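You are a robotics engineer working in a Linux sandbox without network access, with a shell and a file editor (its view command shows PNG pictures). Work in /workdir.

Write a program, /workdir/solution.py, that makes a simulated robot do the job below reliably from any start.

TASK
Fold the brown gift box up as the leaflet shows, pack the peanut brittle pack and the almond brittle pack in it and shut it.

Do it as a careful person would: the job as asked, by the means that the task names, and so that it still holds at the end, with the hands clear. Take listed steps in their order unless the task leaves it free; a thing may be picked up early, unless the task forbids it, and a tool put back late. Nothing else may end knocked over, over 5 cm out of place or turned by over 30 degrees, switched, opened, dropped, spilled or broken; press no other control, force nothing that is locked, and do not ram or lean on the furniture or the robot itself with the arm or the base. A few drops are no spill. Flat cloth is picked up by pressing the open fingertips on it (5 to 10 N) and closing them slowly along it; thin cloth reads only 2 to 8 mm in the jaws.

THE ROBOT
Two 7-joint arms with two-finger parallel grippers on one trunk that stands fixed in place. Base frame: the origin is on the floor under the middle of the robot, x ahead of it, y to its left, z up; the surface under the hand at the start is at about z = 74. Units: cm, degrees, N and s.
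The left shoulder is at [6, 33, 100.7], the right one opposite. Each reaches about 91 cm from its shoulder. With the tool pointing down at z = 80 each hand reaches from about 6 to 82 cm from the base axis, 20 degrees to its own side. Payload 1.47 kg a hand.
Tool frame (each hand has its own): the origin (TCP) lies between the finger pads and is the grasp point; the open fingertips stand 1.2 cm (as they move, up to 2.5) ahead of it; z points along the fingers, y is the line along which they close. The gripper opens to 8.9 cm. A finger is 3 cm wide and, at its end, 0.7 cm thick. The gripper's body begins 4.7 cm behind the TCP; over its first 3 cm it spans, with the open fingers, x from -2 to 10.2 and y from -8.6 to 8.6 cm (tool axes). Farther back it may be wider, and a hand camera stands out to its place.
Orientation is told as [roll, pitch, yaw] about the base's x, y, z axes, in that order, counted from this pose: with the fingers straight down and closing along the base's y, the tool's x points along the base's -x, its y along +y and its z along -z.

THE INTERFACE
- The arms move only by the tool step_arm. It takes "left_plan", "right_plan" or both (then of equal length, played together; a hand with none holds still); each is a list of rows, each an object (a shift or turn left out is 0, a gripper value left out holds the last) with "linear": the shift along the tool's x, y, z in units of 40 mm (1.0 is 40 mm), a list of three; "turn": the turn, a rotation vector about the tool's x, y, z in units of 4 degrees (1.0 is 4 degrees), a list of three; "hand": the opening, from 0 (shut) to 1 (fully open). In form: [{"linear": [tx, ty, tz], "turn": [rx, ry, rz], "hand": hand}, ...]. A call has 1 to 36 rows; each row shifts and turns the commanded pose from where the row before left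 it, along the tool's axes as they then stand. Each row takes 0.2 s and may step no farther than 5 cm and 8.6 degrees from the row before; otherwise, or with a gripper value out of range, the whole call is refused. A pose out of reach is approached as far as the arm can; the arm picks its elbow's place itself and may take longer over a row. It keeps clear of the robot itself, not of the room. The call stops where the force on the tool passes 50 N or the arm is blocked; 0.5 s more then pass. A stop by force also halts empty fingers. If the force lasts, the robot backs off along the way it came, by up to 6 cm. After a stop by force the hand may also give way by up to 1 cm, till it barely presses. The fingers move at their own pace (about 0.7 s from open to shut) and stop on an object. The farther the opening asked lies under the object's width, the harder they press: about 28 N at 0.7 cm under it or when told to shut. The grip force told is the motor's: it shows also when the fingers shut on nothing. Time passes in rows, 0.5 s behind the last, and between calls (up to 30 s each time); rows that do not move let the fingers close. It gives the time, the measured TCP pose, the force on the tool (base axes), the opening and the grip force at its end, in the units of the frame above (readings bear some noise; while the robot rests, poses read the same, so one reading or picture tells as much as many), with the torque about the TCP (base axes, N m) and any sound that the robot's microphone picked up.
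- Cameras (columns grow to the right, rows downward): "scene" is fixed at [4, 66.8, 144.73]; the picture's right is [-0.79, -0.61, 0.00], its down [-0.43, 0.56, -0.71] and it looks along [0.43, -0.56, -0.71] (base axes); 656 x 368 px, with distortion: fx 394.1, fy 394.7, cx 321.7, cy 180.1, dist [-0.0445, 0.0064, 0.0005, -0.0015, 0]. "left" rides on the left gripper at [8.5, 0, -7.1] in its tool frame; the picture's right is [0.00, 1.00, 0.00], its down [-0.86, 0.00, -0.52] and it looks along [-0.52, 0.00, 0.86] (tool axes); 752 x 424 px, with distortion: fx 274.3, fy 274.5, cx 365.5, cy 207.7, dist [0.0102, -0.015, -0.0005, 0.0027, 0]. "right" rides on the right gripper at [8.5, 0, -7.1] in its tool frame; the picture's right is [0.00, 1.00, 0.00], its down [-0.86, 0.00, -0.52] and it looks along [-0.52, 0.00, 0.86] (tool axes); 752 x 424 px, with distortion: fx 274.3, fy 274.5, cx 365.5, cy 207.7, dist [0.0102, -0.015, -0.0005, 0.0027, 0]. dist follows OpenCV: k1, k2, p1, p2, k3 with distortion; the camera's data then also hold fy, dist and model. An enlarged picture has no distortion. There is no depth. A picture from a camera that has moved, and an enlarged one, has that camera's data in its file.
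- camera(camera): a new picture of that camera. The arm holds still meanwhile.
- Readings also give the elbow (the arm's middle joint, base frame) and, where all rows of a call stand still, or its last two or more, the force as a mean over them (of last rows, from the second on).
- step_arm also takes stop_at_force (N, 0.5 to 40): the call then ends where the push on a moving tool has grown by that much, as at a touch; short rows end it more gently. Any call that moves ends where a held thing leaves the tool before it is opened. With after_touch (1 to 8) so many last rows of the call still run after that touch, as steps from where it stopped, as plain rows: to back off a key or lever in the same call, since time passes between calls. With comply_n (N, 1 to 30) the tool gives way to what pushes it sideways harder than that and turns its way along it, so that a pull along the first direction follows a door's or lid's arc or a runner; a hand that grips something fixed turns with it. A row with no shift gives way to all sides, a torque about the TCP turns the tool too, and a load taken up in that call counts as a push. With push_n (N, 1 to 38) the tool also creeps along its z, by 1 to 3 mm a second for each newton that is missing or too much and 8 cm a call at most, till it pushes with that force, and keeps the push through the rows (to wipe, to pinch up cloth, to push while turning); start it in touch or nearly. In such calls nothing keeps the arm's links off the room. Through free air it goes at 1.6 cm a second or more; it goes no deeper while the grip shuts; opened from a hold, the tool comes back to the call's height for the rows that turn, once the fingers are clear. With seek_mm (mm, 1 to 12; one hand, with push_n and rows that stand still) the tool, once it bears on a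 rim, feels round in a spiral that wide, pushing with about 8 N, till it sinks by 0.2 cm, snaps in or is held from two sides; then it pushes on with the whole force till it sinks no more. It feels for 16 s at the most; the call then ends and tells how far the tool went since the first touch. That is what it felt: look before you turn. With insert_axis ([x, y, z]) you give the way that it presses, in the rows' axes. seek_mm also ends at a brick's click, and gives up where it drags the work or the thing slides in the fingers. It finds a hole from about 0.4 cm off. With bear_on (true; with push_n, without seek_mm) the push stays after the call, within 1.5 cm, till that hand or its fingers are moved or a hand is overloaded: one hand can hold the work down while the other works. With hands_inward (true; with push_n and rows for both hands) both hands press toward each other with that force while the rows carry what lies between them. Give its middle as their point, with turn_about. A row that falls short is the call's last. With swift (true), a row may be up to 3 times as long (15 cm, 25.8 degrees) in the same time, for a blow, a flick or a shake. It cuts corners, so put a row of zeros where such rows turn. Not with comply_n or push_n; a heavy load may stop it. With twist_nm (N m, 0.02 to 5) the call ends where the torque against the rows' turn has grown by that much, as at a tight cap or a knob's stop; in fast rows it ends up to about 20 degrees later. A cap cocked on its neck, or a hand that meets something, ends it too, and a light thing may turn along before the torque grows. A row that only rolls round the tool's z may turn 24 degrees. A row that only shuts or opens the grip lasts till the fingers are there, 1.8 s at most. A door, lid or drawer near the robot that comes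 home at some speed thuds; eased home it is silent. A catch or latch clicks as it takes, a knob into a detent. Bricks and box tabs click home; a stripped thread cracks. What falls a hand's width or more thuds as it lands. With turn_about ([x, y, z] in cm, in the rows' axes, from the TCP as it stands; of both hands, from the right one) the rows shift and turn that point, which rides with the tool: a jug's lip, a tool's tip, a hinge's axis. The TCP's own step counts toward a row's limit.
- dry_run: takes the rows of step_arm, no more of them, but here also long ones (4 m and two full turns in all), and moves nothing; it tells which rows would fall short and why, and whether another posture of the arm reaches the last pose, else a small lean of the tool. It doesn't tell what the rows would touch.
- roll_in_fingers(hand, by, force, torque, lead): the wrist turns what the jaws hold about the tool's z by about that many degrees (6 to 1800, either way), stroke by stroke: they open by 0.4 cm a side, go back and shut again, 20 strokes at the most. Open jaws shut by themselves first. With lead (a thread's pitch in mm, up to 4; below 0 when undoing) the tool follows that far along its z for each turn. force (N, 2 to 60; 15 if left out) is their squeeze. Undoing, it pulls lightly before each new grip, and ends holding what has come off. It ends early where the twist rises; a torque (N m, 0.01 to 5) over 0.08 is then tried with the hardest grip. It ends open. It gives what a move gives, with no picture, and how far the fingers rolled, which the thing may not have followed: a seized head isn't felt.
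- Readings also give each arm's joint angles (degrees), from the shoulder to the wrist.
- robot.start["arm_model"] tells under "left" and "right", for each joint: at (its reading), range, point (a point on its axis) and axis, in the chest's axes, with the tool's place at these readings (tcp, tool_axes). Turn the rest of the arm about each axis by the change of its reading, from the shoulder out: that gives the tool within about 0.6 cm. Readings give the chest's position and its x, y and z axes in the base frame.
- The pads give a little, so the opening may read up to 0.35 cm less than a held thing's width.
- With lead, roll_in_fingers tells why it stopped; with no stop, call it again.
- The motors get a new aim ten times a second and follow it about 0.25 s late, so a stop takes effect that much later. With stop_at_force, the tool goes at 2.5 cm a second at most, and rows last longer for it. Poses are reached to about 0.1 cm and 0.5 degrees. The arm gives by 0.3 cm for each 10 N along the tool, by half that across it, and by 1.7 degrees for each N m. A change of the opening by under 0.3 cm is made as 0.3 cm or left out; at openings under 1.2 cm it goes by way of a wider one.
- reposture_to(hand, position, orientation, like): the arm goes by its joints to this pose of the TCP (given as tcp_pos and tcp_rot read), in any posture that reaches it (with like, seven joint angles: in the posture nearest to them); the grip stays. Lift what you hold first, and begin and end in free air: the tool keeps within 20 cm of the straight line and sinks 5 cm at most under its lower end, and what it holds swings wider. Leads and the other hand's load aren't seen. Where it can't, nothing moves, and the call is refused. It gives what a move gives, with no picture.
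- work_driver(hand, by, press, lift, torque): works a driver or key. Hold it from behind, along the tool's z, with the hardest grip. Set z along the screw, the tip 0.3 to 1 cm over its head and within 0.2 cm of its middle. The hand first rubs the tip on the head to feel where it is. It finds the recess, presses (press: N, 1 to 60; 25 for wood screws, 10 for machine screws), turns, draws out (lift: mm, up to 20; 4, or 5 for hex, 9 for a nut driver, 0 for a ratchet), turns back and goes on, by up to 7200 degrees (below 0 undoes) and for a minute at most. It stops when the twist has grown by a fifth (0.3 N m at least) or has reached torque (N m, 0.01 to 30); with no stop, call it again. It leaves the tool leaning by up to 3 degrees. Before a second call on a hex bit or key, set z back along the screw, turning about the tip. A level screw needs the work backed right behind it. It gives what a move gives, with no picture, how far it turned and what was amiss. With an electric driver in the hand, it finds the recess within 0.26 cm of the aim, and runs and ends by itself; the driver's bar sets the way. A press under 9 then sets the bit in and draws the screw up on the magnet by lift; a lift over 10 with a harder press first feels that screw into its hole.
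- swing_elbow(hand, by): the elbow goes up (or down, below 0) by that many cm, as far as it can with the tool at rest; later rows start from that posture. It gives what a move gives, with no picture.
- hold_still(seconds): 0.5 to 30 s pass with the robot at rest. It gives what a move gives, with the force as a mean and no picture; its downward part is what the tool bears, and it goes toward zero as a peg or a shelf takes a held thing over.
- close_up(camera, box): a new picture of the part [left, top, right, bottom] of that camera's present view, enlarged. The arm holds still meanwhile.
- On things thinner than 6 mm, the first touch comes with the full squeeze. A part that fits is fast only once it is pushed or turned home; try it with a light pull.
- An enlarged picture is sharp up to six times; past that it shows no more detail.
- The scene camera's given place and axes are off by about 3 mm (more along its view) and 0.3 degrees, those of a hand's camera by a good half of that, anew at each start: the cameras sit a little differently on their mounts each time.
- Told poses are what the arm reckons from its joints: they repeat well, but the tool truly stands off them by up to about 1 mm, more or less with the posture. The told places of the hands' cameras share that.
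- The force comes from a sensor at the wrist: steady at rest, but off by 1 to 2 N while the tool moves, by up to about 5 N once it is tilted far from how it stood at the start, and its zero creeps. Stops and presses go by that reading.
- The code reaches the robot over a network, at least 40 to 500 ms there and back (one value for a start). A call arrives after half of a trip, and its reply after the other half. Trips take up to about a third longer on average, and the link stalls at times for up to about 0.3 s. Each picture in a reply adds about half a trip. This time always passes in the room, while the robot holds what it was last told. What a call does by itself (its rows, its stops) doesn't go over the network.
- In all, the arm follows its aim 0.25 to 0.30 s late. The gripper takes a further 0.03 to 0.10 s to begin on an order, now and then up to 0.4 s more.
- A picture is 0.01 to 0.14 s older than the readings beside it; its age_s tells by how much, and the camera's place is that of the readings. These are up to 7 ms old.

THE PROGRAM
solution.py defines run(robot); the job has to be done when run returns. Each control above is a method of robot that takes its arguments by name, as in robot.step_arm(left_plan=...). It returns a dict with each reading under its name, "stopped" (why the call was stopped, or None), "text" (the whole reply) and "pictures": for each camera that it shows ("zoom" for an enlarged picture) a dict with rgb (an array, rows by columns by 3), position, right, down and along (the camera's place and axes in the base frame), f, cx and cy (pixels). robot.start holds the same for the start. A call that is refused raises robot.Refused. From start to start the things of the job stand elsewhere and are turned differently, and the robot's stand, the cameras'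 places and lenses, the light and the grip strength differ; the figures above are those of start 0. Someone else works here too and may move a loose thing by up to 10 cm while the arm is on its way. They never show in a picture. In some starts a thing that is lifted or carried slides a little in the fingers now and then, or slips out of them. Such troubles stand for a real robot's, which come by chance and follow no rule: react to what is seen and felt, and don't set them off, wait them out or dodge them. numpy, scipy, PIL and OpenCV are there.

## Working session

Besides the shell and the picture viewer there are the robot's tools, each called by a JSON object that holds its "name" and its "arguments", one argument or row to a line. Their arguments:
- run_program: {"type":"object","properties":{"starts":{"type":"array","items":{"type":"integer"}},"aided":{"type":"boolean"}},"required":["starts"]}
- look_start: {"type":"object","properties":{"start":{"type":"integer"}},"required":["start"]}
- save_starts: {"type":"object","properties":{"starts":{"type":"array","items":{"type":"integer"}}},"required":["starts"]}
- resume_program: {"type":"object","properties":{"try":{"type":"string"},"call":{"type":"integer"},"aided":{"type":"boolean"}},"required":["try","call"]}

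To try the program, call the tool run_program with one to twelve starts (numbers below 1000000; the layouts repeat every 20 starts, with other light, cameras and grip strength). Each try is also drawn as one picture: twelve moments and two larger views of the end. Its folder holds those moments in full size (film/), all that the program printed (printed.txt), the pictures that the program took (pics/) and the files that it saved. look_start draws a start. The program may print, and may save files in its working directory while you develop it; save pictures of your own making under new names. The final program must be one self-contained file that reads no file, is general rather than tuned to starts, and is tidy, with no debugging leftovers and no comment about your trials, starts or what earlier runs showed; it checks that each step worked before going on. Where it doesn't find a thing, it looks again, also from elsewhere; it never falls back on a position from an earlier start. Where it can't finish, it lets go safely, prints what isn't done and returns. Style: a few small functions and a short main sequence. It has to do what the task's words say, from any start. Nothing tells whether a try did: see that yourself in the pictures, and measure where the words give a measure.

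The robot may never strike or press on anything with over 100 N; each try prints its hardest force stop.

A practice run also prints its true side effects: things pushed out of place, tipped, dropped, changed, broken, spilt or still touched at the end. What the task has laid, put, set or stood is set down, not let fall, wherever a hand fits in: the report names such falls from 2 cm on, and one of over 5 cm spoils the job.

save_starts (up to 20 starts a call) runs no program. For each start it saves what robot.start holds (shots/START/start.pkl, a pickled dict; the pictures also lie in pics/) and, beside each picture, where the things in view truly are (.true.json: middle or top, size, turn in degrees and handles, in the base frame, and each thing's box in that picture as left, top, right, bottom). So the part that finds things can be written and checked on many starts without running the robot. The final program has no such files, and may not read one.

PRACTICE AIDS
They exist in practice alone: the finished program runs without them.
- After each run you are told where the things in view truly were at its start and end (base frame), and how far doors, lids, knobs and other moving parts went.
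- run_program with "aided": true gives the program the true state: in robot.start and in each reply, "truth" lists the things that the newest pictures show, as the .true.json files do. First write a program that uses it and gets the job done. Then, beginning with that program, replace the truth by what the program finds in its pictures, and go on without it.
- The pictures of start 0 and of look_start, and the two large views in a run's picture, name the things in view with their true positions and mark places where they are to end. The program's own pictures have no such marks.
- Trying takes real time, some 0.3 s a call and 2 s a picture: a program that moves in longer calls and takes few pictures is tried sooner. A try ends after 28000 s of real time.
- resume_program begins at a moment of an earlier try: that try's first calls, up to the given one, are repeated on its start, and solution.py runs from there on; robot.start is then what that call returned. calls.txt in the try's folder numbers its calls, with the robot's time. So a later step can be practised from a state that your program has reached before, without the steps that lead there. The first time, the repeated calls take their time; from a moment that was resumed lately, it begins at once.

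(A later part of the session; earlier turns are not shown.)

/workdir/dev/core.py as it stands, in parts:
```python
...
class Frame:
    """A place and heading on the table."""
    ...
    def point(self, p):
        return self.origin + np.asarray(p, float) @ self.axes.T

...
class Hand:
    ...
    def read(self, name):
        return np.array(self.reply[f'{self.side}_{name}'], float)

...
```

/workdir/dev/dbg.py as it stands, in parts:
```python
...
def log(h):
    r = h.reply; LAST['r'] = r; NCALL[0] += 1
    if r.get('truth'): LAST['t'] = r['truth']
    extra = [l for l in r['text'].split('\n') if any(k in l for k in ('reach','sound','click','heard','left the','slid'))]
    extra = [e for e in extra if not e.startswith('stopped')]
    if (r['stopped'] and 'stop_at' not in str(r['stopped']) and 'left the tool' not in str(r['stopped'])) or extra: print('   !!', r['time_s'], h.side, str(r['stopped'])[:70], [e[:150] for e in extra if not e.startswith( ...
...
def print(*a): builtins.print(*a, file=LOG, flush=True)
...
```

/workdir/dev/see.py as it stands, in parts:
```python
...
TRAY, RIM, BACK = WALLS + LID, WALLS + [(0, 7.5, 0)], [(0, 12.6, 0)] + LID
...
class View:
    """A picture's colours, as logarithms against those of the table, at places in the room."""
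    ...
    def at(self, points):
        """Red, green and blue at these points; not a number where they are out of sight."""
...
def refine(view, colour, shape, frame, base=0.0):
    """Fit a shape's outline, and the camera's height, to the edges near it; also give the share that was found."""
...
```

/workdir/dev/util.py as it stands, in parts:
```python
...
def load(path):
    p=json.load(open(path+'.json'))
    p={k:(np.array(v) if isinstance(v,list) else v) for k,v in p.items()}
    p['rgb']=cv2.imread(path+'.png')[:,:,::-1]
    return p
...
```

{"name": "run_program", "arguments": {
  "starts": [0,3,12,14,15,16],
  "aided": true
}}

```text
start 0: the program ran to its end; ended at 1038 s after 580 calls; force stops 0; side effects: none; picture: runs/073_start0/film.png
truly, at the start (base frame, cm): brown gift box middle [40.0, 13.7, 74.1], turned 7.0 degrees; peanut brittle pack middle [53.2, -29.4, 75.7], turned 146.0 degrees; brown gift box inside top [39.9, 13.8, 74.3], turned 7.0 degrees; almond brittle pack middle [45.4, -24.2, 75.7], turned 146.0 degrees; brown gift box right side middle [50.8, 15.1, 74.1], turned to 0.0 degrees (shut 90.0, open 0.0); brittle board middle [49.3, -26.8, 74.4], turned 146.0 degrees; brown gift box front wall middle [41.2, 3.8, 74.1], turned to -0.0 degrees (shut 90.0, open 0.0); brown gift box right front ear middle [52.1, 5.0, 74.1], turned to -0.0 degrees (shut 90.0, open 0.0); brown gift box wall top middle [41.6, 1.3, 74.1], turned to -0.0 degrees (shut 90.0, open 0.0); brown gift box inner wall middle [41.9, -1.3, 74.1], turned to 0.0 degrees (shut 90.0, open 0.0); brown gift box back wall middle [38.7, 23.5, 74.1], turned to -0.0 degrees (shut 90.0, open 0.0); brown gift box right back ear middle [49.5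, 24.8, 74.1], turned to 0.0 degrees (shut 90.0, open 0.0); brown gift box left side middle [29.1, 12.3, 74.1], turned to 0.0 degrees (shut 90.0, open 0.0); brown gift box left front ear middle [30.5, 2.2, 74.1], turned to -0.0 degrees (shut 90.0, open 0.0); brown gift box left back ear middle [27.9, 22.1, 74.1], turned to 0.0 degrees (shut 90.0, open 0.0); brown gift box lid middle [37.5, 32.8, 74.1], turned to 0.0 degrees (shut 90.0, open 0.0)
truly, at the end (base frame, cm): brown gift box middle [46.3, 8.7, 74.1], turned 0.0 degrees; peanut brittle pack middle [50.5, 7.5, 75.2], turned -3.0 degrees; brown gift box inside top [46.3, 8.9, 74.3], turned 0.0 degrees; almond brittle pack middle [42.8, 7.5, 75.2], turned 4.0 degrees; brown gift box left lid wing middle [38.4, 18.2, 84.7], turned to 99.8 degrees (shut 90.0, open 0.0); brown gift box lid flap middle [46.3, 18.6, 92.5], turned to 57.3 degrees (shut 90.0, open 0.0); brown gift box left side middle [37.7, 8.7, 76.4], turned to 91.7 degrees (shut 90.0, open 0.0); brown gift box lid middle [46.3, 19.9, 84.4], turned to 45.5 degrees (shut 90.0, open 0.0); brown gift box left back ear middle [40.3, 15.9, 76.3], turned to 92.3 degrees (shut 90.0, open 0.0); brown gift box wall top middle [46.3, 1.4, 78.7], turned to 89.3 degrees (shut 90.0, open 0.0); brown gift box inner wall middle [46.3, 1.8, 76.4], turned to 89.7 degrees (shut 90.0, open 0.0); brown gift box front wall middle [46.3, 1.0, 76.4], turned to 89.4 degrees (shut 90.0, open 0.0); brown gift box back wall middle [46.3, 18.0, 75.7], turned to 42.9 degrees (shut 90.0, open 0.0); brown gift box right lid wing middle [54.2, 18.2, 84.7], turned to 100.0 degrees (shut 90.0, open 0.0); brown gift box right back ear middle [52.4, 16.0, 76.3], turned to 91.2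 degrees (shut 90.0, open 0.0); brittle board middle [49.3, -26.8, 74.4], turned 146.0 degrees
truly, parts that move: brown gift box right side turns from 90 (shut) to 0 (open) degrees: 0 at the start, 0 to 146.4 on the way, 91.7 at the end; brown gift box front wall turns from 90 (shut) to 0 (open) degrees: -0 at the start, -0 to 90.6 on the way, 89.4 at the end; brown gift box right front ear turns from 90 (shut) to 0 (open) degrees: -0 at the start, -27.9 to 157.9 on the way, 89.6 at the end; brown gift box wall top turns from 90 (shut) to 0 (open) degrees: -0 at the start, -0 to 98.1 on the way, 89.3 at the end; brown gift box inner wall turns from 90 (shut) to 0 (open) degrees: 0 at the start, 0 to 109 on the way, 89.7 at the end; brown gift box back wall turns from 90 (shut) to 0 (open) degrees: -0 at the start, -0.7 to 80.3 on the way, 42.9 at the end; brown gift box right back ear turns from 90 (shut) to 0 (open) degrees: 0 at the start, -27.9 to 156.1 on the way, 91.2 at the end; brown gift box left side turns from 90 (shut) to 0 (open) degrees: 0 at the start, 0 to 145 on the way, 91.7 at the end

start 3: the program ran to its end; ended at 1189 s after 649 calls; force stops 0; side effects: none; picture: runs/073_start3/film.png
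truly, at the start (base frame, cm): brown gift box middle [39.5, 5.2, 74.1], turned -113.0 degrees; peanut brittle pack middle [40.6, -27.1, 75.7], turned -55.0 degrees; brown gift box inside top [39.7, 5.1, 74.3], turned -113.0 degrees; almond brittle pack middle [45.9, -34.8, 75.7], turned -55.0 degrees; brown gift box left side middle [43.9, 15.2, 74.1], turned to 0.0 degrees (shut 90.0, open 0.0); brown gift box left back ear middle [52.9, 11.3, 74.1], turned to 0.0 degrees (shut 90.0, open 0.0); brown gift box back wall middle [48.7, 1.3, 74.1], turned to -0.0 degrees (shut 90.0, open 0.0); brown gift box left front ear middle [34.5, 19.2, 74.1], turned to -0.0 degrees (shut 90.0, open 0.0); brown gift box front wall middle [30.4, 9.1, 74.1], turned to -0.0 degrees (shut 90.0, open 0.0); brown gift box wall top middle [28.0, 10.2, 74.1], turned to -0.0 degrees (shut 90.0, open 0.0); brown gift box left lid wing middle [61.5, 6.6, 74.1], turned to 0.0 degrees (shut 90.0, open 0.0); brown gift box lid middle [57.3, -2.4, 74.1], turned to -0.0 degrees (shut 90.0, open 0.0); brown gift box right side middle [35.2, -4.8, 74.1], turned to 0.0 degrees (shut 90.0, open 0.0); brown gift box inner wall middle [25.7, 11.2, 74.1], turned to -0.0 degrees (shut 90.0, open 0.0); brown gift box right back ear middle [44.3, -8.7, 74.1], turned to 0.0 degrees (shut 90.0, open 0.0); brittle board middle [43.3, -31.0, 74.4], turned -55.0 degrees
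truly, at the end (base frame, cm): brown gift box middle [46.2, 7.2, 74.1], turned 0.0 degrees; peanut brittle pack middle [50.5, 5.9, 75.2], turned 178.0 degrees; brown gift box inside top [46.2, 7.4, 74.3], turned 0.0 degrees; almond brittle pack middle [42.9, 6.0, 75.2], turned -175.0 degrees; brown gift box left lid wing middle [38.3, 16.8, 83.8], turned to 99.8 degrees (shut 90.0, open 0.0); brown gift box lid flap middle [46.2, 16.7, 91.6], turned to 58.0 degrees (shut 90.0, open 0.0); brown gift box left side middle [37.5, 7.2, 76.4], turned to 90.8 degrees (shut 90.0, open 0.0); brown gift box lid middle [46.2, 18.5, 83.6], turned to 61.8 degrees (shut 90.0, open 0.0); brown gift box left back ear middle [40.1, 14.5, 76.4], turned to 89.7 degrees (shut 90.0, open 0.0); brown gift box wall top middle [46.2, -0.2, 78.7], turned to 90.3 degrees (shut 90.0, open 0.0); brown gift box inner wall middle [46.2, 0.2, 76.4], turned to 88.8 degrees (shut 90.0, open 0.0); brown gift box front wall middle [46.2, -0.5, 76.4], turned to 89.4 degrees (shut 90.0, open 0.0); brown gift box back wall middle [46.2, 16.8, 75.3], turned to 30.1 degrees (shut 90.0, open 0.0); brown gift box right lid wing middle [54.1, 16.8, 83.8], turned to 99.9 degrees (shut 90.0, open 0.0); brown gift box right back ear middle [52.3, 14.5, 76.4], turned to 89.9 degrees (shut 90.0, open 0.0); brittle board middle [43.3, -31.0, 74.4], turned -55.0 degrees
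truly, parts that move: brown gift box left side turns from 90 (shut) to 0 (open) degrees: 0 at the start, 0 to 151.2 on the way, 90.8 at the end; brown gift box left back ear turns from 90 (shut) to 0 (open) degrees: 0 at the start, -47.1 to 155.8 on the way, 89.7 at the end; brown gift box back wall turns from 90 (shut) to 0 (open) degrees: -0 at the start, -0.8 to 61.3 on the way, 30.1 at the end; brown gift box left front ear turns from 90 (shut) to 0 (open) degrees: -0 at the start, -47.1 to 156.6 on the way, 89.6 at the end; brown gift box front wall turns from 90 (shut) to 0 (open) degrees: -0 at the start, -0 to 90.6 on the way, 89.4 at the end; brown gift box wall top turns from 90 (shut) to 0 (open) degrees: -0 at the start, -0 to 98.1 on the way, 90.3 at the end; brown gift box left lid wing turns from 90 (shut) to 0 (open) degrees: 0 at the start, 0 to 170.7 on the way, 99.8 at the end; brown gift box lid turns from 90 (shut) to 0 (open) degrees: -0 at the start, -0.5 to 109.5 on the way, 61.8 at the end

start 12: the program ran to its end; ended at 1128 s after 603 calls; force stops 0; side effects: none; picture: runs/073_start12/film.png
truly, at the start (base frame, cm): brown gift box middle [51.1, 19.7, 74.1], turned -54.0 degrees; peanut brittle pack middle [49.3, -14.0, 75.7], turned -115.0 degrees; brown gift box inside top [51.2, 19.8, 74.3], turned -54.0 degrees; almond brittle pack middle [45.3, -22.6, 75.7], turned -115.0 degrees; brown gift box front wall middle [43.1, 13.8, 74.1], turned to -0.0 degrees (shut 90.0, open 0.0); brown gift box wall top middle [41.0, 12.3, 74.1], turned to -0.0 degrees (shut 90.0, open 0.0); brown gift box inner wall middle [38.9, 10.7, 74.1], turned to 0.0 degrees (shut 90.0, open 0.0); brown gift box left front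 ear middle [36.4, 22.4, 74.1], turned to -0.0 degrees (shut 90.0, open 0.0); brown gift box left side middle [44.6, 28.5, 74.1], turned to 0.0 degrees (shut 90.0, open 0.0); brown gift box right front ear middle [49.3, 4.8, 74.1], turned to -0.0 degrees (shut 90.0, open 0.0); brown gift box right side middle [57.5, 10.8, 74.1], turned to 0.0 degrees (shut 90.0, open 0.0); brittle board middle [47.3, -18.3, 74.4], turned -115.0 degrees; brown gift box back wall middle [59.1, 25.5, 74.1], turned to -0.0 degrees (shut 90.0, open 0.0); brown gift box left back ear middle [52.6, 34.3, 74.1], turned to 0.0 degrees (shut 90.0, open 0.0); brown gift box right back ear middle [65.5, 16.7, 74.1], turned to 0.0 degrees (shut 90.0, open 0.0); brown gift box lid middle [66.7, 31.1, 74.1], turned to 0.0 degrees (shut 90.0, open 0.0)
truly, at the end (base frame, cm): brown gift box middle [46.3, 11.4, 74.1], turned 0.0 degrees; brown gift box inside top [46.3, 11.6, 74.3], turned 0.0 degrees; brown gift box left lid wing middle [38.3, 11.6, 76.8], turned to 96.3 degrees (shut 90.0, open 0.0); brown gift box left side middle [37.6, 11.4, 76.4], turned to 89.1 degrees (shut 90.0, open 0.0); brown gift box lid middle [46.3, 11.9, 78.6], turned to 90.8 degrees (shut 90.0, open 0.0); brown gift box wall top middle [46.3, 4.0, 78.7], turned to 89.1 degrees (shut 90.0, open 0.0); brown gift box lid flap middle [46.3, 4.8, 76.6], turned to 89.4 degrees (shut 90.0, open 0.0); brown gift box left back ear middle [40.1, 18.7, 76.4], turned to 89.6 degrees (shut 90.0, open 0.0); brown gift box inner wall middle [46.3, 4.4, 76.4], turned to 90.0 degrees (shut 90.0, open 0.0); brown gift box front wall middle [46.3, 3.7, 76.4], turned to 89.3 degrees (shut 90.0, open 0.0); brown gift box back wall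 middle [46.3, 19.1, 76.4], turned to 90.0 degrees (shut 90.0, open 0.0); brown gift box right lid wing middle [54.3, 11.6, 76.8], turned to 96.5 degrees (shut 90.0, open 0.0); brown gift box right side middle [54.9, 11.4, 76.4], turned to 89.1 degrees (shut 90.0, open 0.0); brittle board middle [47.3, -18.3, 74.4], turned -115.0 degrees
truly, parts that move: brown gift box front wall turns from 90 (shut) to 0 (open) degrees: -0 at the start, -0 to 90.6 on the way, 89.3 at the end; brown gift box wall top turns from 90 (shut) to 0 (open) degrees: -0 at the start, -0 to 98.2 on the way, 89.1 at the end; brown gift box inner wall turns from 90 (shut) to 0 (open) degrees: 0 at the start, 0 to 109.2 on the way, 90 at the end; brown gift box left front ear turns from 90 (shut) to 0 (open) degrees: -0 at the start, -28.6 to 157.6 on the way, 89.6 at the end; brown gift box left side turns from 90 (shut) to 0 (open) degrees: 0 at the start, 0 to 146.8 on the way, 89.1 at the end; brown gift box right front ear turns from 90 (shut) to 0 (open) degrees: -0 at the start, -27.9 to 155.8 on the way, 89.6 at the end; brown gift box right side turns from 90 (shut) to 0 (open) degrees: 0 at the start, 0 to 146.5 on the way, 89.1 at the end; brown gift box back wall turns from 90 (shut) to 0 (open) degrees: -0 at the start, -0.1 to 90.6 on the way, 90 at the end

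start 14: the program ran to its end; ended at 1107 s after 602 calls; force stops 0; side effects: none; picture: runs/073_start14/film.png
truly, at the start (base frame, cm): brown gift box middle [54.9, 0.3, 74.1], turned -46.0 degrees; peanut brittle pack middle [52.0, -31.7, 75.7], turned 141.0 degrees; brown gift box inside top [55.1, 0.4, 74.3], turned -46.0 degrees; almond brittle pack middle [44.6, -25.9, 75.7], turned 141.0 degrees; brown gift box left side middle [47.3, 8.1, 74.1], turned to 0.0 degrees (shut 90.0, open 0.0); brown gift box left front ear middle [40.0, 1.0, 74.1], turned to -0.0 degrees (shut 90.0, open 0.0); brown gift box left back ear middle [54.4, 15.0, 74.1], turned to 0.0 degrees (shut 90.0, open 0.0); brown gift box front wall middle [47.8, -6.6, 74.1], turned to -0.0 degrees (shut 90.0, open 0.0); brown gift box back wall middle [62.0, 7.2, 74.1], turned to -0.0 degrees (shut 90.0, open 0.0); brown gift box wall top middle [46.0, -8.4, 74.1], turned to -0.0 degrees (shut 90.0, open 0.0); brittle board middle [48.3, -28.8, 74.4], turned 141.0 degrees; brown gift box inner wall middle [44.1, -10.2, 74.1], turned to 0.0 degrees (shut 90.0, open 0.0); brown gift box left lid wing middle [62.1, 21.1, 74.1], turned to 0.0 degrees (shut 90.0, open 0.0); brown gift box lid middle [68.8, 13.8, 74.1], turned to 0.0 degrees (shut 90.0, open 0.0); brown gift box right side middle [62.6, -7.5, 74.1], turned to 0.0 degrees (shut 90.0, open 0.0); brown gift box right front ear middle [55.2, -14.6, 74.1], turned to -0.0 degrees (shut 90.0, open 0.0)
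truly, at the end (base frame, cm): brown gift box middle [46.2, 11.5, 74.1], turned 1.0 degrees; peanut brittle pack middle [49.7, 11.6, 75.2], turned 0.0 degrees; brown gift box inside top [46.2, 11.6, 74.3], turned 1.0 degrees; almond brittle pack middle [42.6, 12.6, 75.2], turned 1.0 degrees; brown gift box left lid wing middle [38.1, 19.4, 84.9], turned to 95.6 degrees (shut 90.0, open 0.0); brown gift box lid flap middle [46.1, 18.8, 92.4], turned to 67.1 degrees (shut 90.0, open 0.0); brown gift box left side middle [37.5, 11.4, 76.4], turned to 89.2 degrees (shut 90.0, open 0.0); brown gift box lid middle [46.1, 21.3, 84.7], turned to 45.3 degrees (shut 90.0, open 0.0); brown gift box wall top middle [46.3, 4.1, 78.7], turned to 90.4 degrees (shut 90.0, open 0.0); brown gift box left back ear middle [40.0, 18.8, 76.4], turned to 88.9 degrees (shut 90.0, open 0.0); brown gift box inner wall middle [46.3, 4.5, 76.4], turned to 88.7 degrees (shut 90.0, open 0.0); brown gift box front wall middle [46.3, 3.8, 76.4], turned to 89.3 degrees (shut 90.0, open 0.0); brown gift box right lid wing middle [54.1, 19.6, 84.9], turned to 96.1 degrees (shut 90.0, open 0.0); brown gift box back wall middle [46.1, 20.6, 75.9], turned to 50.4 degrees (shut 90.0, open 0.0); brittle board middle [48.3, -28.8, 74.4], turned 141.0 degrees; brown gift box right back ear middle [52.2, 18.9, 76.4], turned to 88.9 degrees (shut 90.0, open 0.0)
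truly, parts that move: brown gift box left side turns from 90 (shut) to 0 (open) degrees: 0 at the start, 0 to 143.1 on the way, 89.2 at the end; brown gift box left front ear turns from 90 (shut) to 0 (open) degrees: -0 at the start, -19.9 to 158 on the way, 89.6 at the end; brown gift box left back ear turns from 90 (shut) to 0 (open) degrees: 0 at the start, -19.8 to 156.6 on the way, 88.9 at the end; brown gift box front wall turns from 90 (shut) to 0 (open) degrees: -0 at the start, -0 to 90.6 on the way, 89.3 at the end; brown gift box back wall turns from 90 (shut) to 0 (open) degrees: -0 at the start, -0.2 to 90.6 on the way, 50.4 at the end; brown gift box wall top turns from 90 (shut) to 0 (open) degrees: -0 at the start, -0 to 98.2 on the way, 90.4 at the end; brown gift box inner wall turns from 90 (shut) to 0 (open) degrees: 0 at the start, 0 to 108 on the way, 88.7 at the end; brown gift box left lid wing turns from 90 (shut) to 0 (open) degrees: 0 at the start, 0 to 162 on the way, 95.6 at the end

start 15: the program ran to its end; ended at 1077 s after 616 calls; force stops 0; side effects: none; picture: runs/073_start15/film.png
truly, at the start (base frame, cm): brown gift box middle [45.5, 18.9, 74.1], turned -56.0 degrees; peanut brittle pack middle [56.2, -12.2, 75.7], turned -156.0 degrees; brown gift box inside top [45.6, 19.0, 74.3], turned -56.0 degrees; almond brittle pack middle [47.6, -16.0, 75.7], turned -156.0 degrees; brown gift box left side middle [39.4, 27.9, 74.1], turned to 0.0 degrees (shut 90.0, open 0.0); brown gift box front wall middle [37.3, 13.3, 74.1], turned to -0.0 degrees (shut 90.0, open 0.0); brittle board middle [51.9, -14.1, 74.4], turned -156.0 degrees; brown gift box left front ear middle [31.0, 22.2, 74.1],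 turned to -0.0 degrees (shut 90.0, open 0.0); brown gift box wall top middle [35.2, 11.9, 74.1], turned to -0.0 degrees (shut 90.0, open 0.0); brown gift box back wall middle [53.7, 24.5, 74.1], turned to -0.0 degrees (shut 90.0, open 0.0); brown gift box left back ear middle [47.5, 33.5, 74.1], turned to 0.0 degrees (shut 90.0, open 0.0); brown gift box inner wall middle [33.0, 10.4, 74.1], turned to 0.0 degrees (shut 90.0, open 0.0); brown gift box right front ear middle [43.2, 4.2, 74.1], turned to -0.0 degrees (shut 90.0, open 0.0); brown gift box right side middle [51.6, 9.9, 74.1], turned to 0.0 degrees (shut 90.0, open 0.0); brown gift box right back ear middle [59.8, 15.4, 74.1], turned to 0.0 degrees (shut 90.0, open 0.0); brown gift box lid middle [61.5, 29.8, 74.1], turned to 0.0 degrees (shut 90.0, open 0.0)
truly, at the end (base frame, cm): brown gift box middle [46.3, 11.3, 74.1], turned 0.0 degrees; brown gift box inside top [46.3, 11.5, 74.3], turned 0.0 degrees; brown gift box left lid wing middle [38.3, 11.6, 76.9], turned to 95.1 degrees (shut 90.0, open 0.0); brown gift box left side middle [37.6, 11.4, 76.4], turned to 89.1 degrees (shut 90.0, open 0.0); brown gift box lid middle [46.3, 11.8, 78.6], turned to 90.4 degrees (shut 90.0, open 0.0); brown gift box wall top middle [46.3, 4.0, 78.7], turned to 86.2 degrees (shut 90.0, open 0.0); brown gift box lid flap middle [46.3, 4.7, 76.7], turned to 89.7 degrees (shut 90.0, open 0.0); brown gift box left back ear middle [40.2, 18.7, 76.4], turned to 89.6 degrees (shut 90.0, open 0.0); brown gift box inner wall middle [46.3, 4.4, 76.5], turned to 92.9 degrees (shut 90.0, open 0.0); brown gift box front wall middle [46.3, 3.6, 76.4], turned to 89.4 degrees (shut 90.0, open 0.0); brown gift box back wall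 middle [46.4, 19.0, 76.4], turned to 90.0 degrees (shut 90.0, open 0.0); brown gift box right lid wing middle [54.4, 11.5, 76.9], turned to 95.3 degrees (shut 90.0, open 0.0); brown gift box right side middle [55.0, 11.3, 76.4], turned to 89.1 degrees (shut 90.0, open 0.0); brittle board middle [51.9, -14.1, 74.4], turned -156.0 degrees
truly, parts that move: brown gift box left side turns from 90 (shut) to 0 (open) degrees: 0 at the start, 0 to 144.1 on the way, 89.1 at the end; brown gift box front wall turns from 90 (shut) to 0 (open) degrees: -0 at the start, -0 to 90.6 on the way, 89.4 at the end; brown gift box left front ear turns from 90 (shut) to 0 (open) degrees: -0 at the start, -22.8 to 156.1 on the way, 89.6 at the end; brown gift box wall top turns from 90 (shut) to 0 (open) degrees: -0 at the start, -0 to 98.2 on the way, 86.2 at the end; brown gift box back wall turns from 90 (shut) to 0 (open) degrees: -0 at the start, -0.1 to 90.6 on the way, 90 at the end; brown gift box left back ear turns from 90 (shut) to 0 (open) degrees: 0 at the start, -22.7 to 157.1 on the way, 89.6 at the end; brown gift box inner wall turns from 90 (shut) to 0 (open) degrees: 0 at the start, 0 to 109.3 on the way, 92.9 at the end; brown gift box right front ear turns from 90 (shut) to 0 (open) degrees: -0 at the start, -27.9 to 155.3 on the way, 89.6 at the end

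start 16: the program ran to its end; ended at 1034 s after 606 calls; force stops 0; side effects: none; picture: runs/073_start16/film.png
truly, at the start (base frame, cm): brown gift box middle [55.2, 2.7, 74.1], turned 24.0 degrees; peanut brittle pack middle [50.2, -23.7, 75.7], turned -123.0 degrees; brown gift box inside top [55.1, 2.9, 74.3], turned 24.0 degrees; almond brittle pack middle [45.1, -31.6, 75.7], turned -123.0 degrees; brown gift box left back ear middle [41.2, 7.3, 74.1], turned to 0.0 degrees (shut 90.0, open 0.0); brittle board middle [47.6, -27.6, 74.4], turned -123.0 degrees; brown gift box left lid wing middle [38.1, 16.6, 74.1], turned to 0.0 degrees (shut 90.0, open 0.0); brown gift box left side middle [45.2, -1.7, 74.1], turned to 0.0 degrees (shut 90.0, open 0.0); brown gift box back wall middle [51.1, 11.8, 74.1], turned to -0.0 degrees (shut 90.0, open 0.0); brown gift box lid middle [47.3, 20.4, 74.1], turned to 0.0 degrees (shut 90.0, open 0.0); brown gift box left front ear middle [49.4, -11.0, 74.1], turned to -0.0 degrees (shut 90.0, open 0.0); brown gift box lid flap middle [43.6, 28.5, 74.1], turned to 0.0 degrees (shut 90.0, open 0.0); brown gift box right back ear middle [61.1, 16.2, 74.1], turned to 0.0 degrees (shut 90.0, open 0.0); brown gift box front wall middle [59.2, -6.3, 74.1], turned to -0.0 degrees (shut 90.0, open 0.0); brown gift box right lid wing middle [56.2, 24.7, 74.1], turned to 0.0 degrees (shut 90.0, open 0.0); brown gift box right side middle [65.1, 7.2, 74.1], turned to 0.0 degrees (shut 90.0, open 0.0)
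truly, at the end (base frame, cm): brown gift box middle [46.3, 7.8, 74.1], turned 0.0 degrees; peanut brittle pack middle [50.2, 6.6, 75.2], turned 178.0 degrees; brown gift box inside top [46.3, 8.0, 74.3], turned 0.0 degrees; almond brittle pack middle [42.8, 6.6, 75.2], turned -177.0 degrees; brown gift box left lid wing middle [38.4, 16.6, 84.5], turned to 99.9 degrees (shut 90.0, open 0.0); brown gift box lid flap middle [46.3, 16.1, 92.3], turned to 56.9 degrees (shut 90.0, open 0.0); brown gift box left side middle [37.7, 7.9, 76.4], turned to 91.7 degrees (shut 90.0, open 0.0); brown gift box lid middle [46.3, 18.3, 84.3], turned to 52.0 degrees (shut 90.0, open 0.0); brown gift box left back ear middle [40.2, 15.1, 76.3], turned to 90.9 degrees (shut 90.0, open 0.0); brown gift box wall top middle [46.2, 0.5, 78.7], turned to 88.9 degrees (shut 90.0, open 0.0); brown gift box inner wall middle [46.2, 0.9, 76.4], turned to 90.2 degrees (shut 90.0, open 0.0); brown gift box front wall middle [46.2, 0.2, 76.4], turned to 89.4 degrees (shut 90.0, open 0.0); brown gift box right lid wing middle [54.2, 16.5, 84.5], turned to 100.4 degrees (shut 90.0, open 0.0); brown gift box back wall middle [46.3, 17.2, 75.7], turned to 42.5 degrees (shut 90.0, open 0.0); brown gift box right back ear middle [52.3, 15.2, 76.3], turned to 89.3 degrees (shut 90.0, open 0.0); brittle board middle [47.6, -27.6, 74.4], turned -123.0 degrees
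truly, parts that move: brown gift box left back ear turns from 90 (shut) to 0 (open) degrees: 0 at the start, -26.4 to 157.1 on the way, 90.9 at the end; brown gift box left lid wing turns from 90 (shut) to 0 (open) degrees: 0 at the start, 0 to 172 on the way, 99.9 at the end; brown gift box left side turns from 90 (shut) to 0 (open) degrees: 0 at the start, 0 to 145.5 on the way, 91.7 at the end; brown gift box back wall turns from 90 (shut) to 0 (open) degrees: -0 at the start, -0.2 to 79.3 on the way, 42.5 at the end; brown gift box lid turns from 90 (shut) to 0 (open) degrees: 0 at the start, -0.5 to 97.6 on the way, 52 at the end; brown gift box left front ear turns from 90 (shut) to 0 (open) degrees: -0 at the start, -26.4 to 158.5 on the way, 89.6 at the end; brown gift box lid flap turns from 90 (shut) to 0 (open) degrees: 0 at the start, 0 to 103.2 on the way, 56.9 at the end; brown gift box right back ear turns from 90 (shut) to 0 (open) degrees: 0 at the start, -27.9 to 155.9 on the way, 89.3 at the end
```

```bash
cd /workdir && cat > dev/s.sh <<'EOF'
#!/bin/bash
# s.sh run-prefix [pattern]: step lines of each start
for d in /workdir/runs/${1}*; do echo "# $(basename $d)"; grep -E "${2:-^==|!!|Trouble|Error|Refused}" $d/log.txt | sed -E 's/  +/ /g; s/\[ /[/g; s/<run_path>.//' | cut -c1-${W:-170}; done
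EOF
chmod +x dev/s.sh; dev/s.sh 073 '!!|Trouble|Error|Refused|angle seen|ears out'
```

```text
# 073_start0
 angle seen 83 l 0 0 0 w4.4 | RBE=-12 RFE=-12 RS=87 box=47.7,18.2,5
 angle seen 84 l 0 0 0 w4.4 | LBE=-10 LFE=-10 LS=86
 ears out []
 ears out []
 !! 429.8 right None ['heard: click, click']
 angle seen 40 l 0 0 0 w0.0 | BW=6 L=41 LF=1 box=46.1,11.4,0
 angle seen 93 l 0 0 0 w4.4 | RLW=96
 angle seen 97 l 0 0 0 w4.4 | LLW=95
 angle seen 48 l 0 0 0 w4.4 | LF=57
 angle seen 47 l 0 -1 -1 w0.0 | BW=17 L=39 LBE=92 RBE=91 box=46.2,11.4,0
# 073_start12
 angle seen 83 l 0 0 0 w4.4 | RBE=-13 RFE=-13 RS=87
 angle seen 85 l 0 0 0 w4.4 | LBE=-13 LFE=-13 LS=88
 ears out []
 ears out []
 !! 478.5 right None ['heard: click, click']
 angle seen 56 l 0 0 0 w0.0 | BW=42 LBE=89 RBE=89
 angle seen 93 l 0 0 0 w4.4 | RLW=97
 angle seen 96 l 0 0 0 w4.4 | LLW=96
 angle seen 49 l 0 0 0 w4.4 | LF=57
 angle seen 53 l 0 0 0 w0.0 | BW=44 LBE=90 RBE=90 box=46.2,11.4,0
# 073_start14
 angle seen 83 l 0 0 0 w4.4 | RBE=-12 RFE=-12 RS=87
 angle seen 79 l 0 0 0 w4.4 | LBE=-7 LFE=-7 LS=85 box=48.2,18.4,1
 ears out []
 ears out []
 !! 475.3 right None ['heard: click, click']
 angle seen 54 l 0 0 0 w0.0 | BW=43 L=23 LBE=89 RBE=89
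 angle seen 93 l -1 0 -1 w4.4 | RLW=96
 angle seen 93 l 0 0 0 w4.4 | LLW=96
 angle seen 45 l 0 0 0 w4.4 | LF=56 box=45.9,11.6,1
 angle seen 53 l 0 0 0 w0.0 | BW=44 L=13 LBE=90 RBE=90 box=46,11.6,1
# 073_start15
 angle seen 84 l 0 0 0 w4.4 | RBE=-12 RFE=-12 RS=87
 angle seen 80 l 0 0 0 w4.4 | LBE=-9 LFE=-9 LS=86
 ears out []
 ears out []
 !! 464.9 right None ['heard: click, click']
 angle seen 56 l 0 0 0 w0.0 | BW=44 LBE=90 LFE=90 RBE=90
 angle seen 92 l 0 0 0 w4.4 | RLW=95
 angle seen 92 l 0 0 1 w4.4 | LLW=95
 angle seen 50 l 0 0 0 w4.4 | LF=56
 angle seen 55 l 0 0 0 w0.0 | BW=44 FW=89 box=46.3,11.1,0
# 073_start16
 angle seen 82 l 0 0 0 w4.5 | RBE=-12 RFE=-12 RS=87
 angle seen 82 l 0 0 -1 w4.4 | LBE=-11 LFE=-12 LS=87
 ears out []
 ears out []
 !! 451.4 right None ['heard: click, click']
 angle seen 42 l -1 0 0 w0.0 | L=44 box=46,11.1,0
 angle seen 93 l 0 -1 -1 w4.4 | RLW=97
 angle seen 92 l -1 0 0 w4.4 | LLW=95
 angle seen 49 l 0 0 0 w4.5 | LF=56
 angle seen 50 l -1 -1 0 w0.0 | BW=14 L=46 LBE=91 LF=57 RBE=89 box=46.1,11.1,0
# 073_start3
 angle seen 80 l 1 0 -1 w4.4 | RBE=-12 RFE=-12 RS=87
 angle seen 86 l 1 0 0 w4.4 | LBE=-23 LFE=-23 LS=90 box=48.3,18.3,0
 ears out []
 ears out []
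 !! 550.7 right None ['heard: click, click']
 angle seen 43 l 0 1 -1 w0.0 | L=43
 angle seen 89 l 0 0 0 w4.4 | RLW=96
 angle seen 96 l 0 -1 0 w4.4 | LLW=96
 angle seen 47 l 0 0 0 w4.4 | LF=58
 angle seen 50 l 0 0 0 w0.0 | BW=12 L=48 LBE=90 RBE=90 box=46,11.2,0
```

```bash
cd /workdir && for s in 0 14; do echo "#### $s"; sed -n '/== fold_back/,/== fold_lid/p;/== open_lid/,/== put/p;/== shut/,$p' runs/073_start$s/log.txt | grep -v -E 'refit' | sed -E 's/  +/ /g; s/\[ /[/g' | cut -c1-190; done; echo; for s in 3 12 15 16; do echo "## $s"; grep -E 'lid held|bend40|lifted' runs/073_start$s/log.txt; done
```

```text
#### 0
== fold_back 475 [46.1 11.5 0. ] T 46,11.4,0 A=45.4,-24.2,75.7,146 P=53.2,-29.4,75.7,146 RS=89 RBE=83 RFE=90 LS=89 LBE=81 LFE=90 IW=90 WT=90 FW=89 BW=-1
bend10 l 0 8 0 w0.0 | L=5 box=46,11.3,0
bend20 l 0 10 2 w0.0 | L=12 LF=1
bend30 l -1 9 3 w0.0 | L=28 LF=3 box=46.1,11.3,0
bend40 l -1 8 5 w0.0 | L=39
lifted -0.65 l 0 0 0 w0.0 | BW=0 L=9 LF=1
under l 0 0 0 w0.0 | L=18
lid held l 0 0 0 w0.0 | L=84 LF=2 box=46.1,11.4,0,1
 angle seen 40 l 0 0 0 w0.0 | BW=6 L=41 LF=1 box=46.1,11.4,0
== fold_lid_flaps 543 [46.1 11.5 0. ] T 46.1,11.4,0 A=45.4,-24.2,75.7,146 P=53.2,-29.4,75.7,146 RS=89 RBE=83 RFE=90 LS=89 LBE=81 LFE=90 IW=90 WT=90 FW=89 BW=6 L=41 LF=1
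== open_lid 765 [46.2 11.5 -0.2] T 46.2,11.3,-1,2 A=45.4,-24.2,75.7,146 P=53.2,-29.4,75.7,146 RS=89 RBE=83 RFE=90 LS=89 LBE=81 LFE=90 IW=90 WT=90 FW=89 BW=2 LF=57 RLW=96 LLW=95
pinned r 0 0 20 w6.2 | L=8 box=46.2,11.4,0
under l 0 0 0 w0.0 | BW=4 L=19
lid held l 0 0 0 w0.0 | L=92 LBE=156 LLW=104 RLW=105 box=46.2,11.4,0,2
 angle seen 47 l 0 -1 -1 w0.0 | BW=17 L=39 LBE=92 RBE=91 box=46.2,11.4,0
== put_packs_in 822 [46.3 11.5 -0.4] T 46.2,11.4,0 A=45.4,-24.2,75.7,146 P=53.2,-29.4,75.7,146 RS=89 RBE=91 RFE=90 LS=89 LBE=92 LFE=90 IW=90 WT=90 FW=89 BW=17 L=39 LF=57 RLW=105 LLW=104
== shut 959 [46.3 11.4 -0.3] T 46.2,11.4,0 A=43,12,75.2,0 P=49.8,12,75.2,-1 RS=89 RBE=91 RFE=90 LS=89 LBE=92 LFE=90 IW=90 WT=90 FW=89 BW=17 L=39 LF=57 RLW=96 LLW=95
pinned r 0 0 20 w6.1 | P=50,12,75.2,0 box=46.2,11.5,0
(91, 38, 4, 20) l 0 5 2 w0.0 | A=42.7,10.2,75.2,4 BW=66 L=71 LBE=126 LLW=125 P=50.5,10.1,75.2,-5 RBE=126 RLW=125 box=46.3,11.4,-1
(91, 69, 5, 15) l 0 4 3 w0.0 | BW=79 L=80 LLW=154 P=50.5,10.1,75.2,-4 RLW=154
in r -1 -2 -1 w6.1 | A=42.8,10.2,75.2,4 LBE=125 LF=88 P=50.5,10,75.2,-4 RBE=125 WT=89 box=46.3,11.3,-1
hold r 0 0 7 w5.9 | A=42.8,10.1,75.2,4 BW=78 L=81 LF=89 LLW=155 RLW=155 box=46.3,11.3,0
(91, 80, 5.2, 6) l 0 4 6 w0.0 | BW=80 L=88 LBE=124 LF=90 LLW=165 RBE=124 RLW=165
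(91, 92, 5.3, 0) l -3 5 14 w0.0 | A=42.8,10,75.2,4 L=94 LBE=122 LF=82 LLW=172 P=50.5,9.9,75.2,-4 RBE=122 RLW=172 box=46.3,11.1,-1
off l 0 0 0 w0.0 | A=42.8,7.5,75.2,4 L=62 LBE=95 LF=57 LLW=102 LS=92 P=50.5,7.5,75.2,-3 RLW=103 RS=92 box=46.3,8.7,0
rest l 0 0 0 w0.0 | BW=54 L=59 LBE=92 LLW=100 RBE=91 RLW=100
 lid below [np.float64(5.1)]
== end 1037 [46.4 11.5 -0.4] T 46.3,8.7,0 A=42.8,7.5,75.2,4 P=50.5,7.5,75.2,-3 RS=92 RBE=91 RFE=90 LS=92 LBE=92 LFE=90 IW=90 WT=89 FW=89 BW=54 L=59 LF=57 RLW=100 LLW=100
#### 14
== fold_back 525 [45.9 11.6 0.3] T 45.9,11.5,1 A=44.6,-25.9,75.7,141 P=52,-31.7,75.7,141 RS=89 RBE=87 RFE=90 LS=89 LBE=84 LFE=90 IW=89 WT=90 FW=89
bend10 l 0 6 0 w0.0 | L=5
bend20 l 0 8 2 w0.0 | L=11 LF=1
bend30 l -1 9 4 w0.0 | L=27 LF=3
bend40 l -1 8 5 w0.0 | L=38
lifted -0.20 l 0 0 0 w0.0 | L=9 LF=1
under l 0 0 0 w0.0 | FW=90 L=18
lid held l -1 1 0 w0.0 | BW=88 FW=89 L=45 LF=2
 angle seen 54 l 0 0 0 w0.0 | BW=43 L=23 LBE=89 RBE=89
== fold_lid_flaps 591 [45.9 11.6 0.3] T 45.9,11.5,1 A=44.6,-25.9,75.7,141 P=52,-31.7,75.7,141 RS=89 RBE=89 RFE=90 LS=89 LBE=89 LFE=90 IW=89 WT=90 FW=89 L=23 LF=2 BW=43
== open_lid 826 [45.7 11.5 0.3] T 45.9,11.6,1 A=44.6,-25.9,75.7,141 P=52,-31.7,75.7,141 RS=89 RBE=89 RFE=90 LS=89 LBE=89 LFE=90 IW=89 WT=90 FW=89 LF=56 RLW=96 LLW=96
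pinned r 0 -1 19 w6.2 | BW=3 L=5
under l 0 0 0 w0.0 | BW=11 L=10 LF=57
lid held l 0 1 0 w0.0 | BW=90 L=36 box=46,11.6,1,1
 angle seen 53 l 0 0 0 w0.0 | BW=44 L=13 LBE=90 RBE=90 box=46,11.6,1
== put_packs_in 888 [46. 11.6 0.4] T 46,11.6,1 A=44.6,-25.9,75.7,141 P=52,-31.7,75.7,141 RS=89 RBE=90 RFE=90 LS=89 LBE=90 LFE=90 IW=89 WT=90 FW=89 L=13 LF=57 BW=44 RLW=96 LLW=96
== shut 1026 [45.9 11.5 0.4] T 45.9,11.7,1 A=42.3,12.8,75.2,1 P=49.5,11.8,75.2,0 RS=89 RBE=90 RFE=90 LS=89 LBE=90 LFE=90 IW=89 WT=90 FW=89 L=13 LF=57 BW=44 RLW=96 LLW=96
pinned r 0 1 20 w6.2 | A=42.3,12.9,75.2,1 box=46,11.7,1
(91, 38, 4, 20) l 0 1 0 w0.0 | BW=91 L=26
(91, 69, 5, 15) l 0 2 2 w0.0 | L=64
in r -1 -3 0 w6.0 | A=42.4,12.8,75.2,1 BW=90 L=61 LF=111
hold r 1 1 6 w6.0 | L=62 LF=112
(91, 80, 5.2, 6) l -5 9 16 w0.0 | BW=91 L=66 LF=116 P=49.6,11.7,75.2,0 box=46,11.6,1
(91, 92, 5.3, 0) l -8 8 26 w0.0 | A=42.6,12.6,75.2,1 L=75 LF=94 P=49.7,11.5,75.2,0 box=46.2,11.4,1
off l 1 0 0 w0.0 | BW=86 L=80 LF=88
rest l 1 0 0 w0.0 | BW=64 L=53 LBE=89 LF=67 P=49.7,11.6,75.2,0 RBE=89 box=46.2,11.5,1
 lid below [np.float64(5.9)]
== end 1106 [46. 12.5 0.7] T 46.2,11.5,1 A=42.6,12.6,75.2,1 P=49.7,11.6,75.2,0 RS=89 RBE=89 RFE=90 LS=89 LBE=89 LFE=90 IW=89 WT=90 FW=89 L=53 LF=67 BW=64 RLW=96 LLW=96

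## 3
bend40 l -2 9 5 w0.0 | L=38
lifted -0.50 l 0 0 0 w0.0 | BW=0 L=9 LF=1
lid held l 0 0 0 w0.0 | BW=7 L=46 box=45.9,11.2,0
lid held l 0 1 0 w0.0 | L=99 LLW=107 RBE=150 RLW=107 box=46,11.2,0,1
## 12
bend40 l -2 9 6 w0.0 | L=38
lifted -0.20 l 0 0 0 w0.0 | L=9 LF=1
lid held l -1 1 0 w0.0 | BW=86 L=47 LF=2
lid held l 0 1 0 w0.0 | BW=90 L=37 box=46.2,11.3,0,1
## 15
bend40 l -2 12 8 w0.0 | L=37
lifted -0.20 l 0 0 0 w0.0 | L=8 LF=1
lid held l 0 0 1 w0.0 | BW=90 L=42 LF=2 box=46.2,11.1,0
lid held l 0 1 0 w0.0 | BW=91 FW=90 L=37 box=46.3,11.1,0,2
## 16
bend40 l 0 6 4 w0.0 | L=39
lifted -0.35 l 0 0 0 w0.0 | L=9 LF=1
lid held l 0 -1 0 w0.0 | BW=6 L=45 box=46.1,11.1,0
lid held l -1 0 0 w0.0 | IW=89 L=98 LLW=105 RBE=152 RLW=107 box=46.1,11.1,0,1
```

```bash
cd /workdir && sed -n '/== shut/,/pinned/p' runs/073_start14/log.txt | cut -c1-60; for s in 0 3 12 14 15 16; do echo "## $s"; grep -E '^ear (held|rest)' runs/073_start$s/log.txt | sed -E 's/.*\| //; s/box=.*//' | tr '\n' '|'; echo; grep '== fold_back' runs/073_start$s/log.txt | grep -oE '(RBE|LBE|BW)=[-0-9]+' | tr '\n' ' '; echo; done; python3 - <<'EOF'
import pickle
V=pickle.load(open('runs/073_start14/views.pkl','rb'))
print([(i,v['side'][0],v['t']) for i,v in enumerate(V)][-8:])
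EOF
```

```text
== shut 1026 [45.9 11.5  0.4] T 45.9,11.7,1 A=42.3,12.8,75.2
  refit [0.11 0.47] 0.2 0.78
  refit [0.01 0.55] -0.2 0.84
  refit [0.03 0.57] 0.1 0.84
pinned r 0 1 20 w6.2 | A=42.3,12.9,75.2,1 box=46,11.7,1
## 0
RBE=156 RS=89|RBE=90 RS=84|LBE=157 LS=88|LBE=90 LS=82|LBE=82 RBE=83 RFE=158 RS=87|RFE=91 RS=83|LFE=157 LS=89|LFE=90 LS=82|
RBE=83 LBE=81 BW=-1 
## 3
RBE=156 RS=89|RBE=90 RS=84 |LBE=156 LS=88|LBE=90 LS=85|LBE=85 RBE=85 RFE=159 RS=86 |RFE=92 RS=83|LBE=83 LFE=156 LS=92|LFE=90 LS=85|
RBE=85 LBE=83 BW=-1 
## 12
LS=87 RBE=157 RS=88|RBE=90 RS=83|LBE=158 LS=89|LBE=91 LS=84|LBE=86 RBE=87 RFE=156 RS=91 |RFE=90 RS=84 |LBE=85 LFE=158 LS=85|LFE=91 LS=83|
RBE=87 LBE=84 
## 14
RBE=156 RS=89|RBE=90 RS=84|LBE=156 LS=88|LBE=90 LS=81|LBE=85 RBE=87 RFE=156 RS=92|RFE=90 RS=84|LFE=158 LS=86|LFE=91 LS=81|
RBE=87 LBE=84 
## 15
RBE=157 RS=89|RBE=90 RS=84|LBE=157 LS=87|LBE=90 LS=82|LBE=87 RBE=89 RFE=155 RS=90|RFE=89 RS=84|LFE=156 LS=88|LFE=90 LS=82 |
RBE=89 LBE=87 
## 16
RBE=156 RS=89|RBE=89 RS=84|LBE=157 LS=88 |LBE=90 LS=82|LBE=83 RBE=85 RFE=156 RS=90 |LBE=82 RFE=90 RS=84|LFE=158 LS=86 |LFE=91 LS=82|
RBE=85 LBE=82 
[(34, 'r', 969.6), (35, 'l', 990.1), (36, 'r', 1022.9), (37, 'l', 1025.5), (38, 'l', 1032.5), (39, 'l', 1034.7), (40, 'l', 1045.7), (41, 'l', 1106.1)]
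```

```bash
cd /workdir && python3 - <<'EOF' 2>/dev/null
import pickle, cv2, numpy as np
V=pickle.load(open('runs/073_start14/views.pkl','rb'))
ims=[cv2.resize(V[i]['pic']['rgb'][100:330,300:600,::-1],None,fx=1.6,fy=1.6,interpolation=cv2.INTER_CUBIC) for i in (38,39,40)]
cv2.imwrite('dev/a.jpg',np.hstack(ims))
EOF
```

```text
(no output)
```

View /workdir/dev/a.jpg

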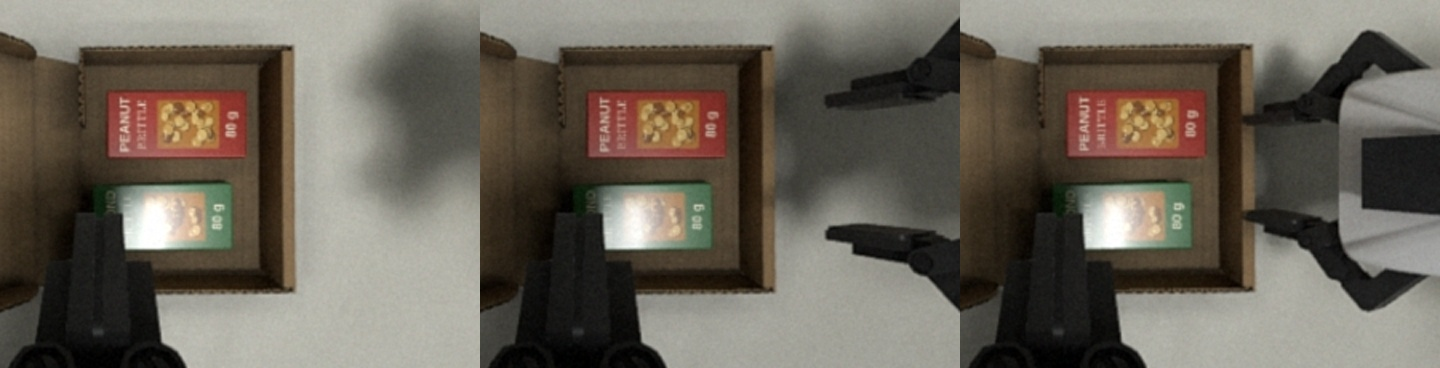

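```bash
cd /workdir && cat > dev/v8.py <<'EOF'
import pickle, sys, glob
exec(open('/workdir/dev/core.py').read()); exec(open('/workdir/dev/see.py').read())
np.set_printoptions(precision=2, suppress=True, linewidth=200)
Vs=pickle.load(open('/workdir/runs/073_start14/views.pkl','rb'))
f=Frame(45.95,11.7,.6)
for i in (38,39):
    w=View(Vs[i]['pic'],Vs[i]['err'])
    vs=np.arange(-6.2,-8.8,-.15)
    L=np.array(w.at(f.point([[(u,v,4.75) for u in np.linspace(-6,6,20)] for v in vs])))
    m=np.nanmean(L,axis=2); print(vs); print(m[2]-m[0]); print(m[2])
    for d in (-.2,.3): 
        g,s=refine(w,brown,RIM,Frame(45.95,11.7+d,.6)); print(g.origin,g.yaw,s,w.position-Vs[i]['pic']['position'])
EOF
python3 dev/v8.py
```

```text
[-6.2  -6.35 -6.5  -6.65 -6.8  -6.95 -7.1  -7.25 -7.4  -7.55 -7.7  -7.85 -8.   -8.15 -8.3  -8.45 -8.6  -8.75]
[-0.86 -0.83 -0.82 -0.8  -0.75 -0.56 -0.44 -0.43 -0.44 -0.42 -0.33 -0.15 -0.04 -0.    0.    0.    0.    0.  ]
[-2.23 -2.13 -2.06 -2.   -1.84 -1.32 -0.88 -0.75 -0.75 -0.75 -0.65 -0.34 -0.11 -0.04 -0.04 -0.05 -0.06 -0.05]
[46.02 11.9  74.  ] 0.6052716337490273 0.7413793103448276 [-0.13 -0.3   0.2 ]
[46.02 11.85 74.  ] 0.690479010617425 0.7068965517241379 [-0.13 -0.3   0.2 ]
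[-6.2  -6.35 -6.5  -6.65 -6.8  -6.95 -7.1  -7.25 -7.4  -7.55 -7.7  -7.85 -8.   -8.15 -8.3  -8.45 -8.6  -8.75]
[-0.89 -0.87 -0.86 -0.84 -0.79 -0.6  -0.46 -0.44 -0.45 -0.44 -0.37 -0.24 -0.12 -0.05 -0.03 -0.03 -0.03 -0.03]
[-2.28 -2.2  -2.14 -2.08 -1.94 -1.47 -1.01 -0.87 -0.88 -0.88 -0.85 -0.77 -0.7  -0.67 -0.66 -0.68 -0.69 -0.69]
[46.02 12.5  74.  ] 0.3236973162615226 0.8448275862068966 [-0.13 -0.3   0.22]
[46.02 12.5  74.  ] 0.3234351731195888 0.8448275862068966 [-0.13 -0.3   0.22]
```

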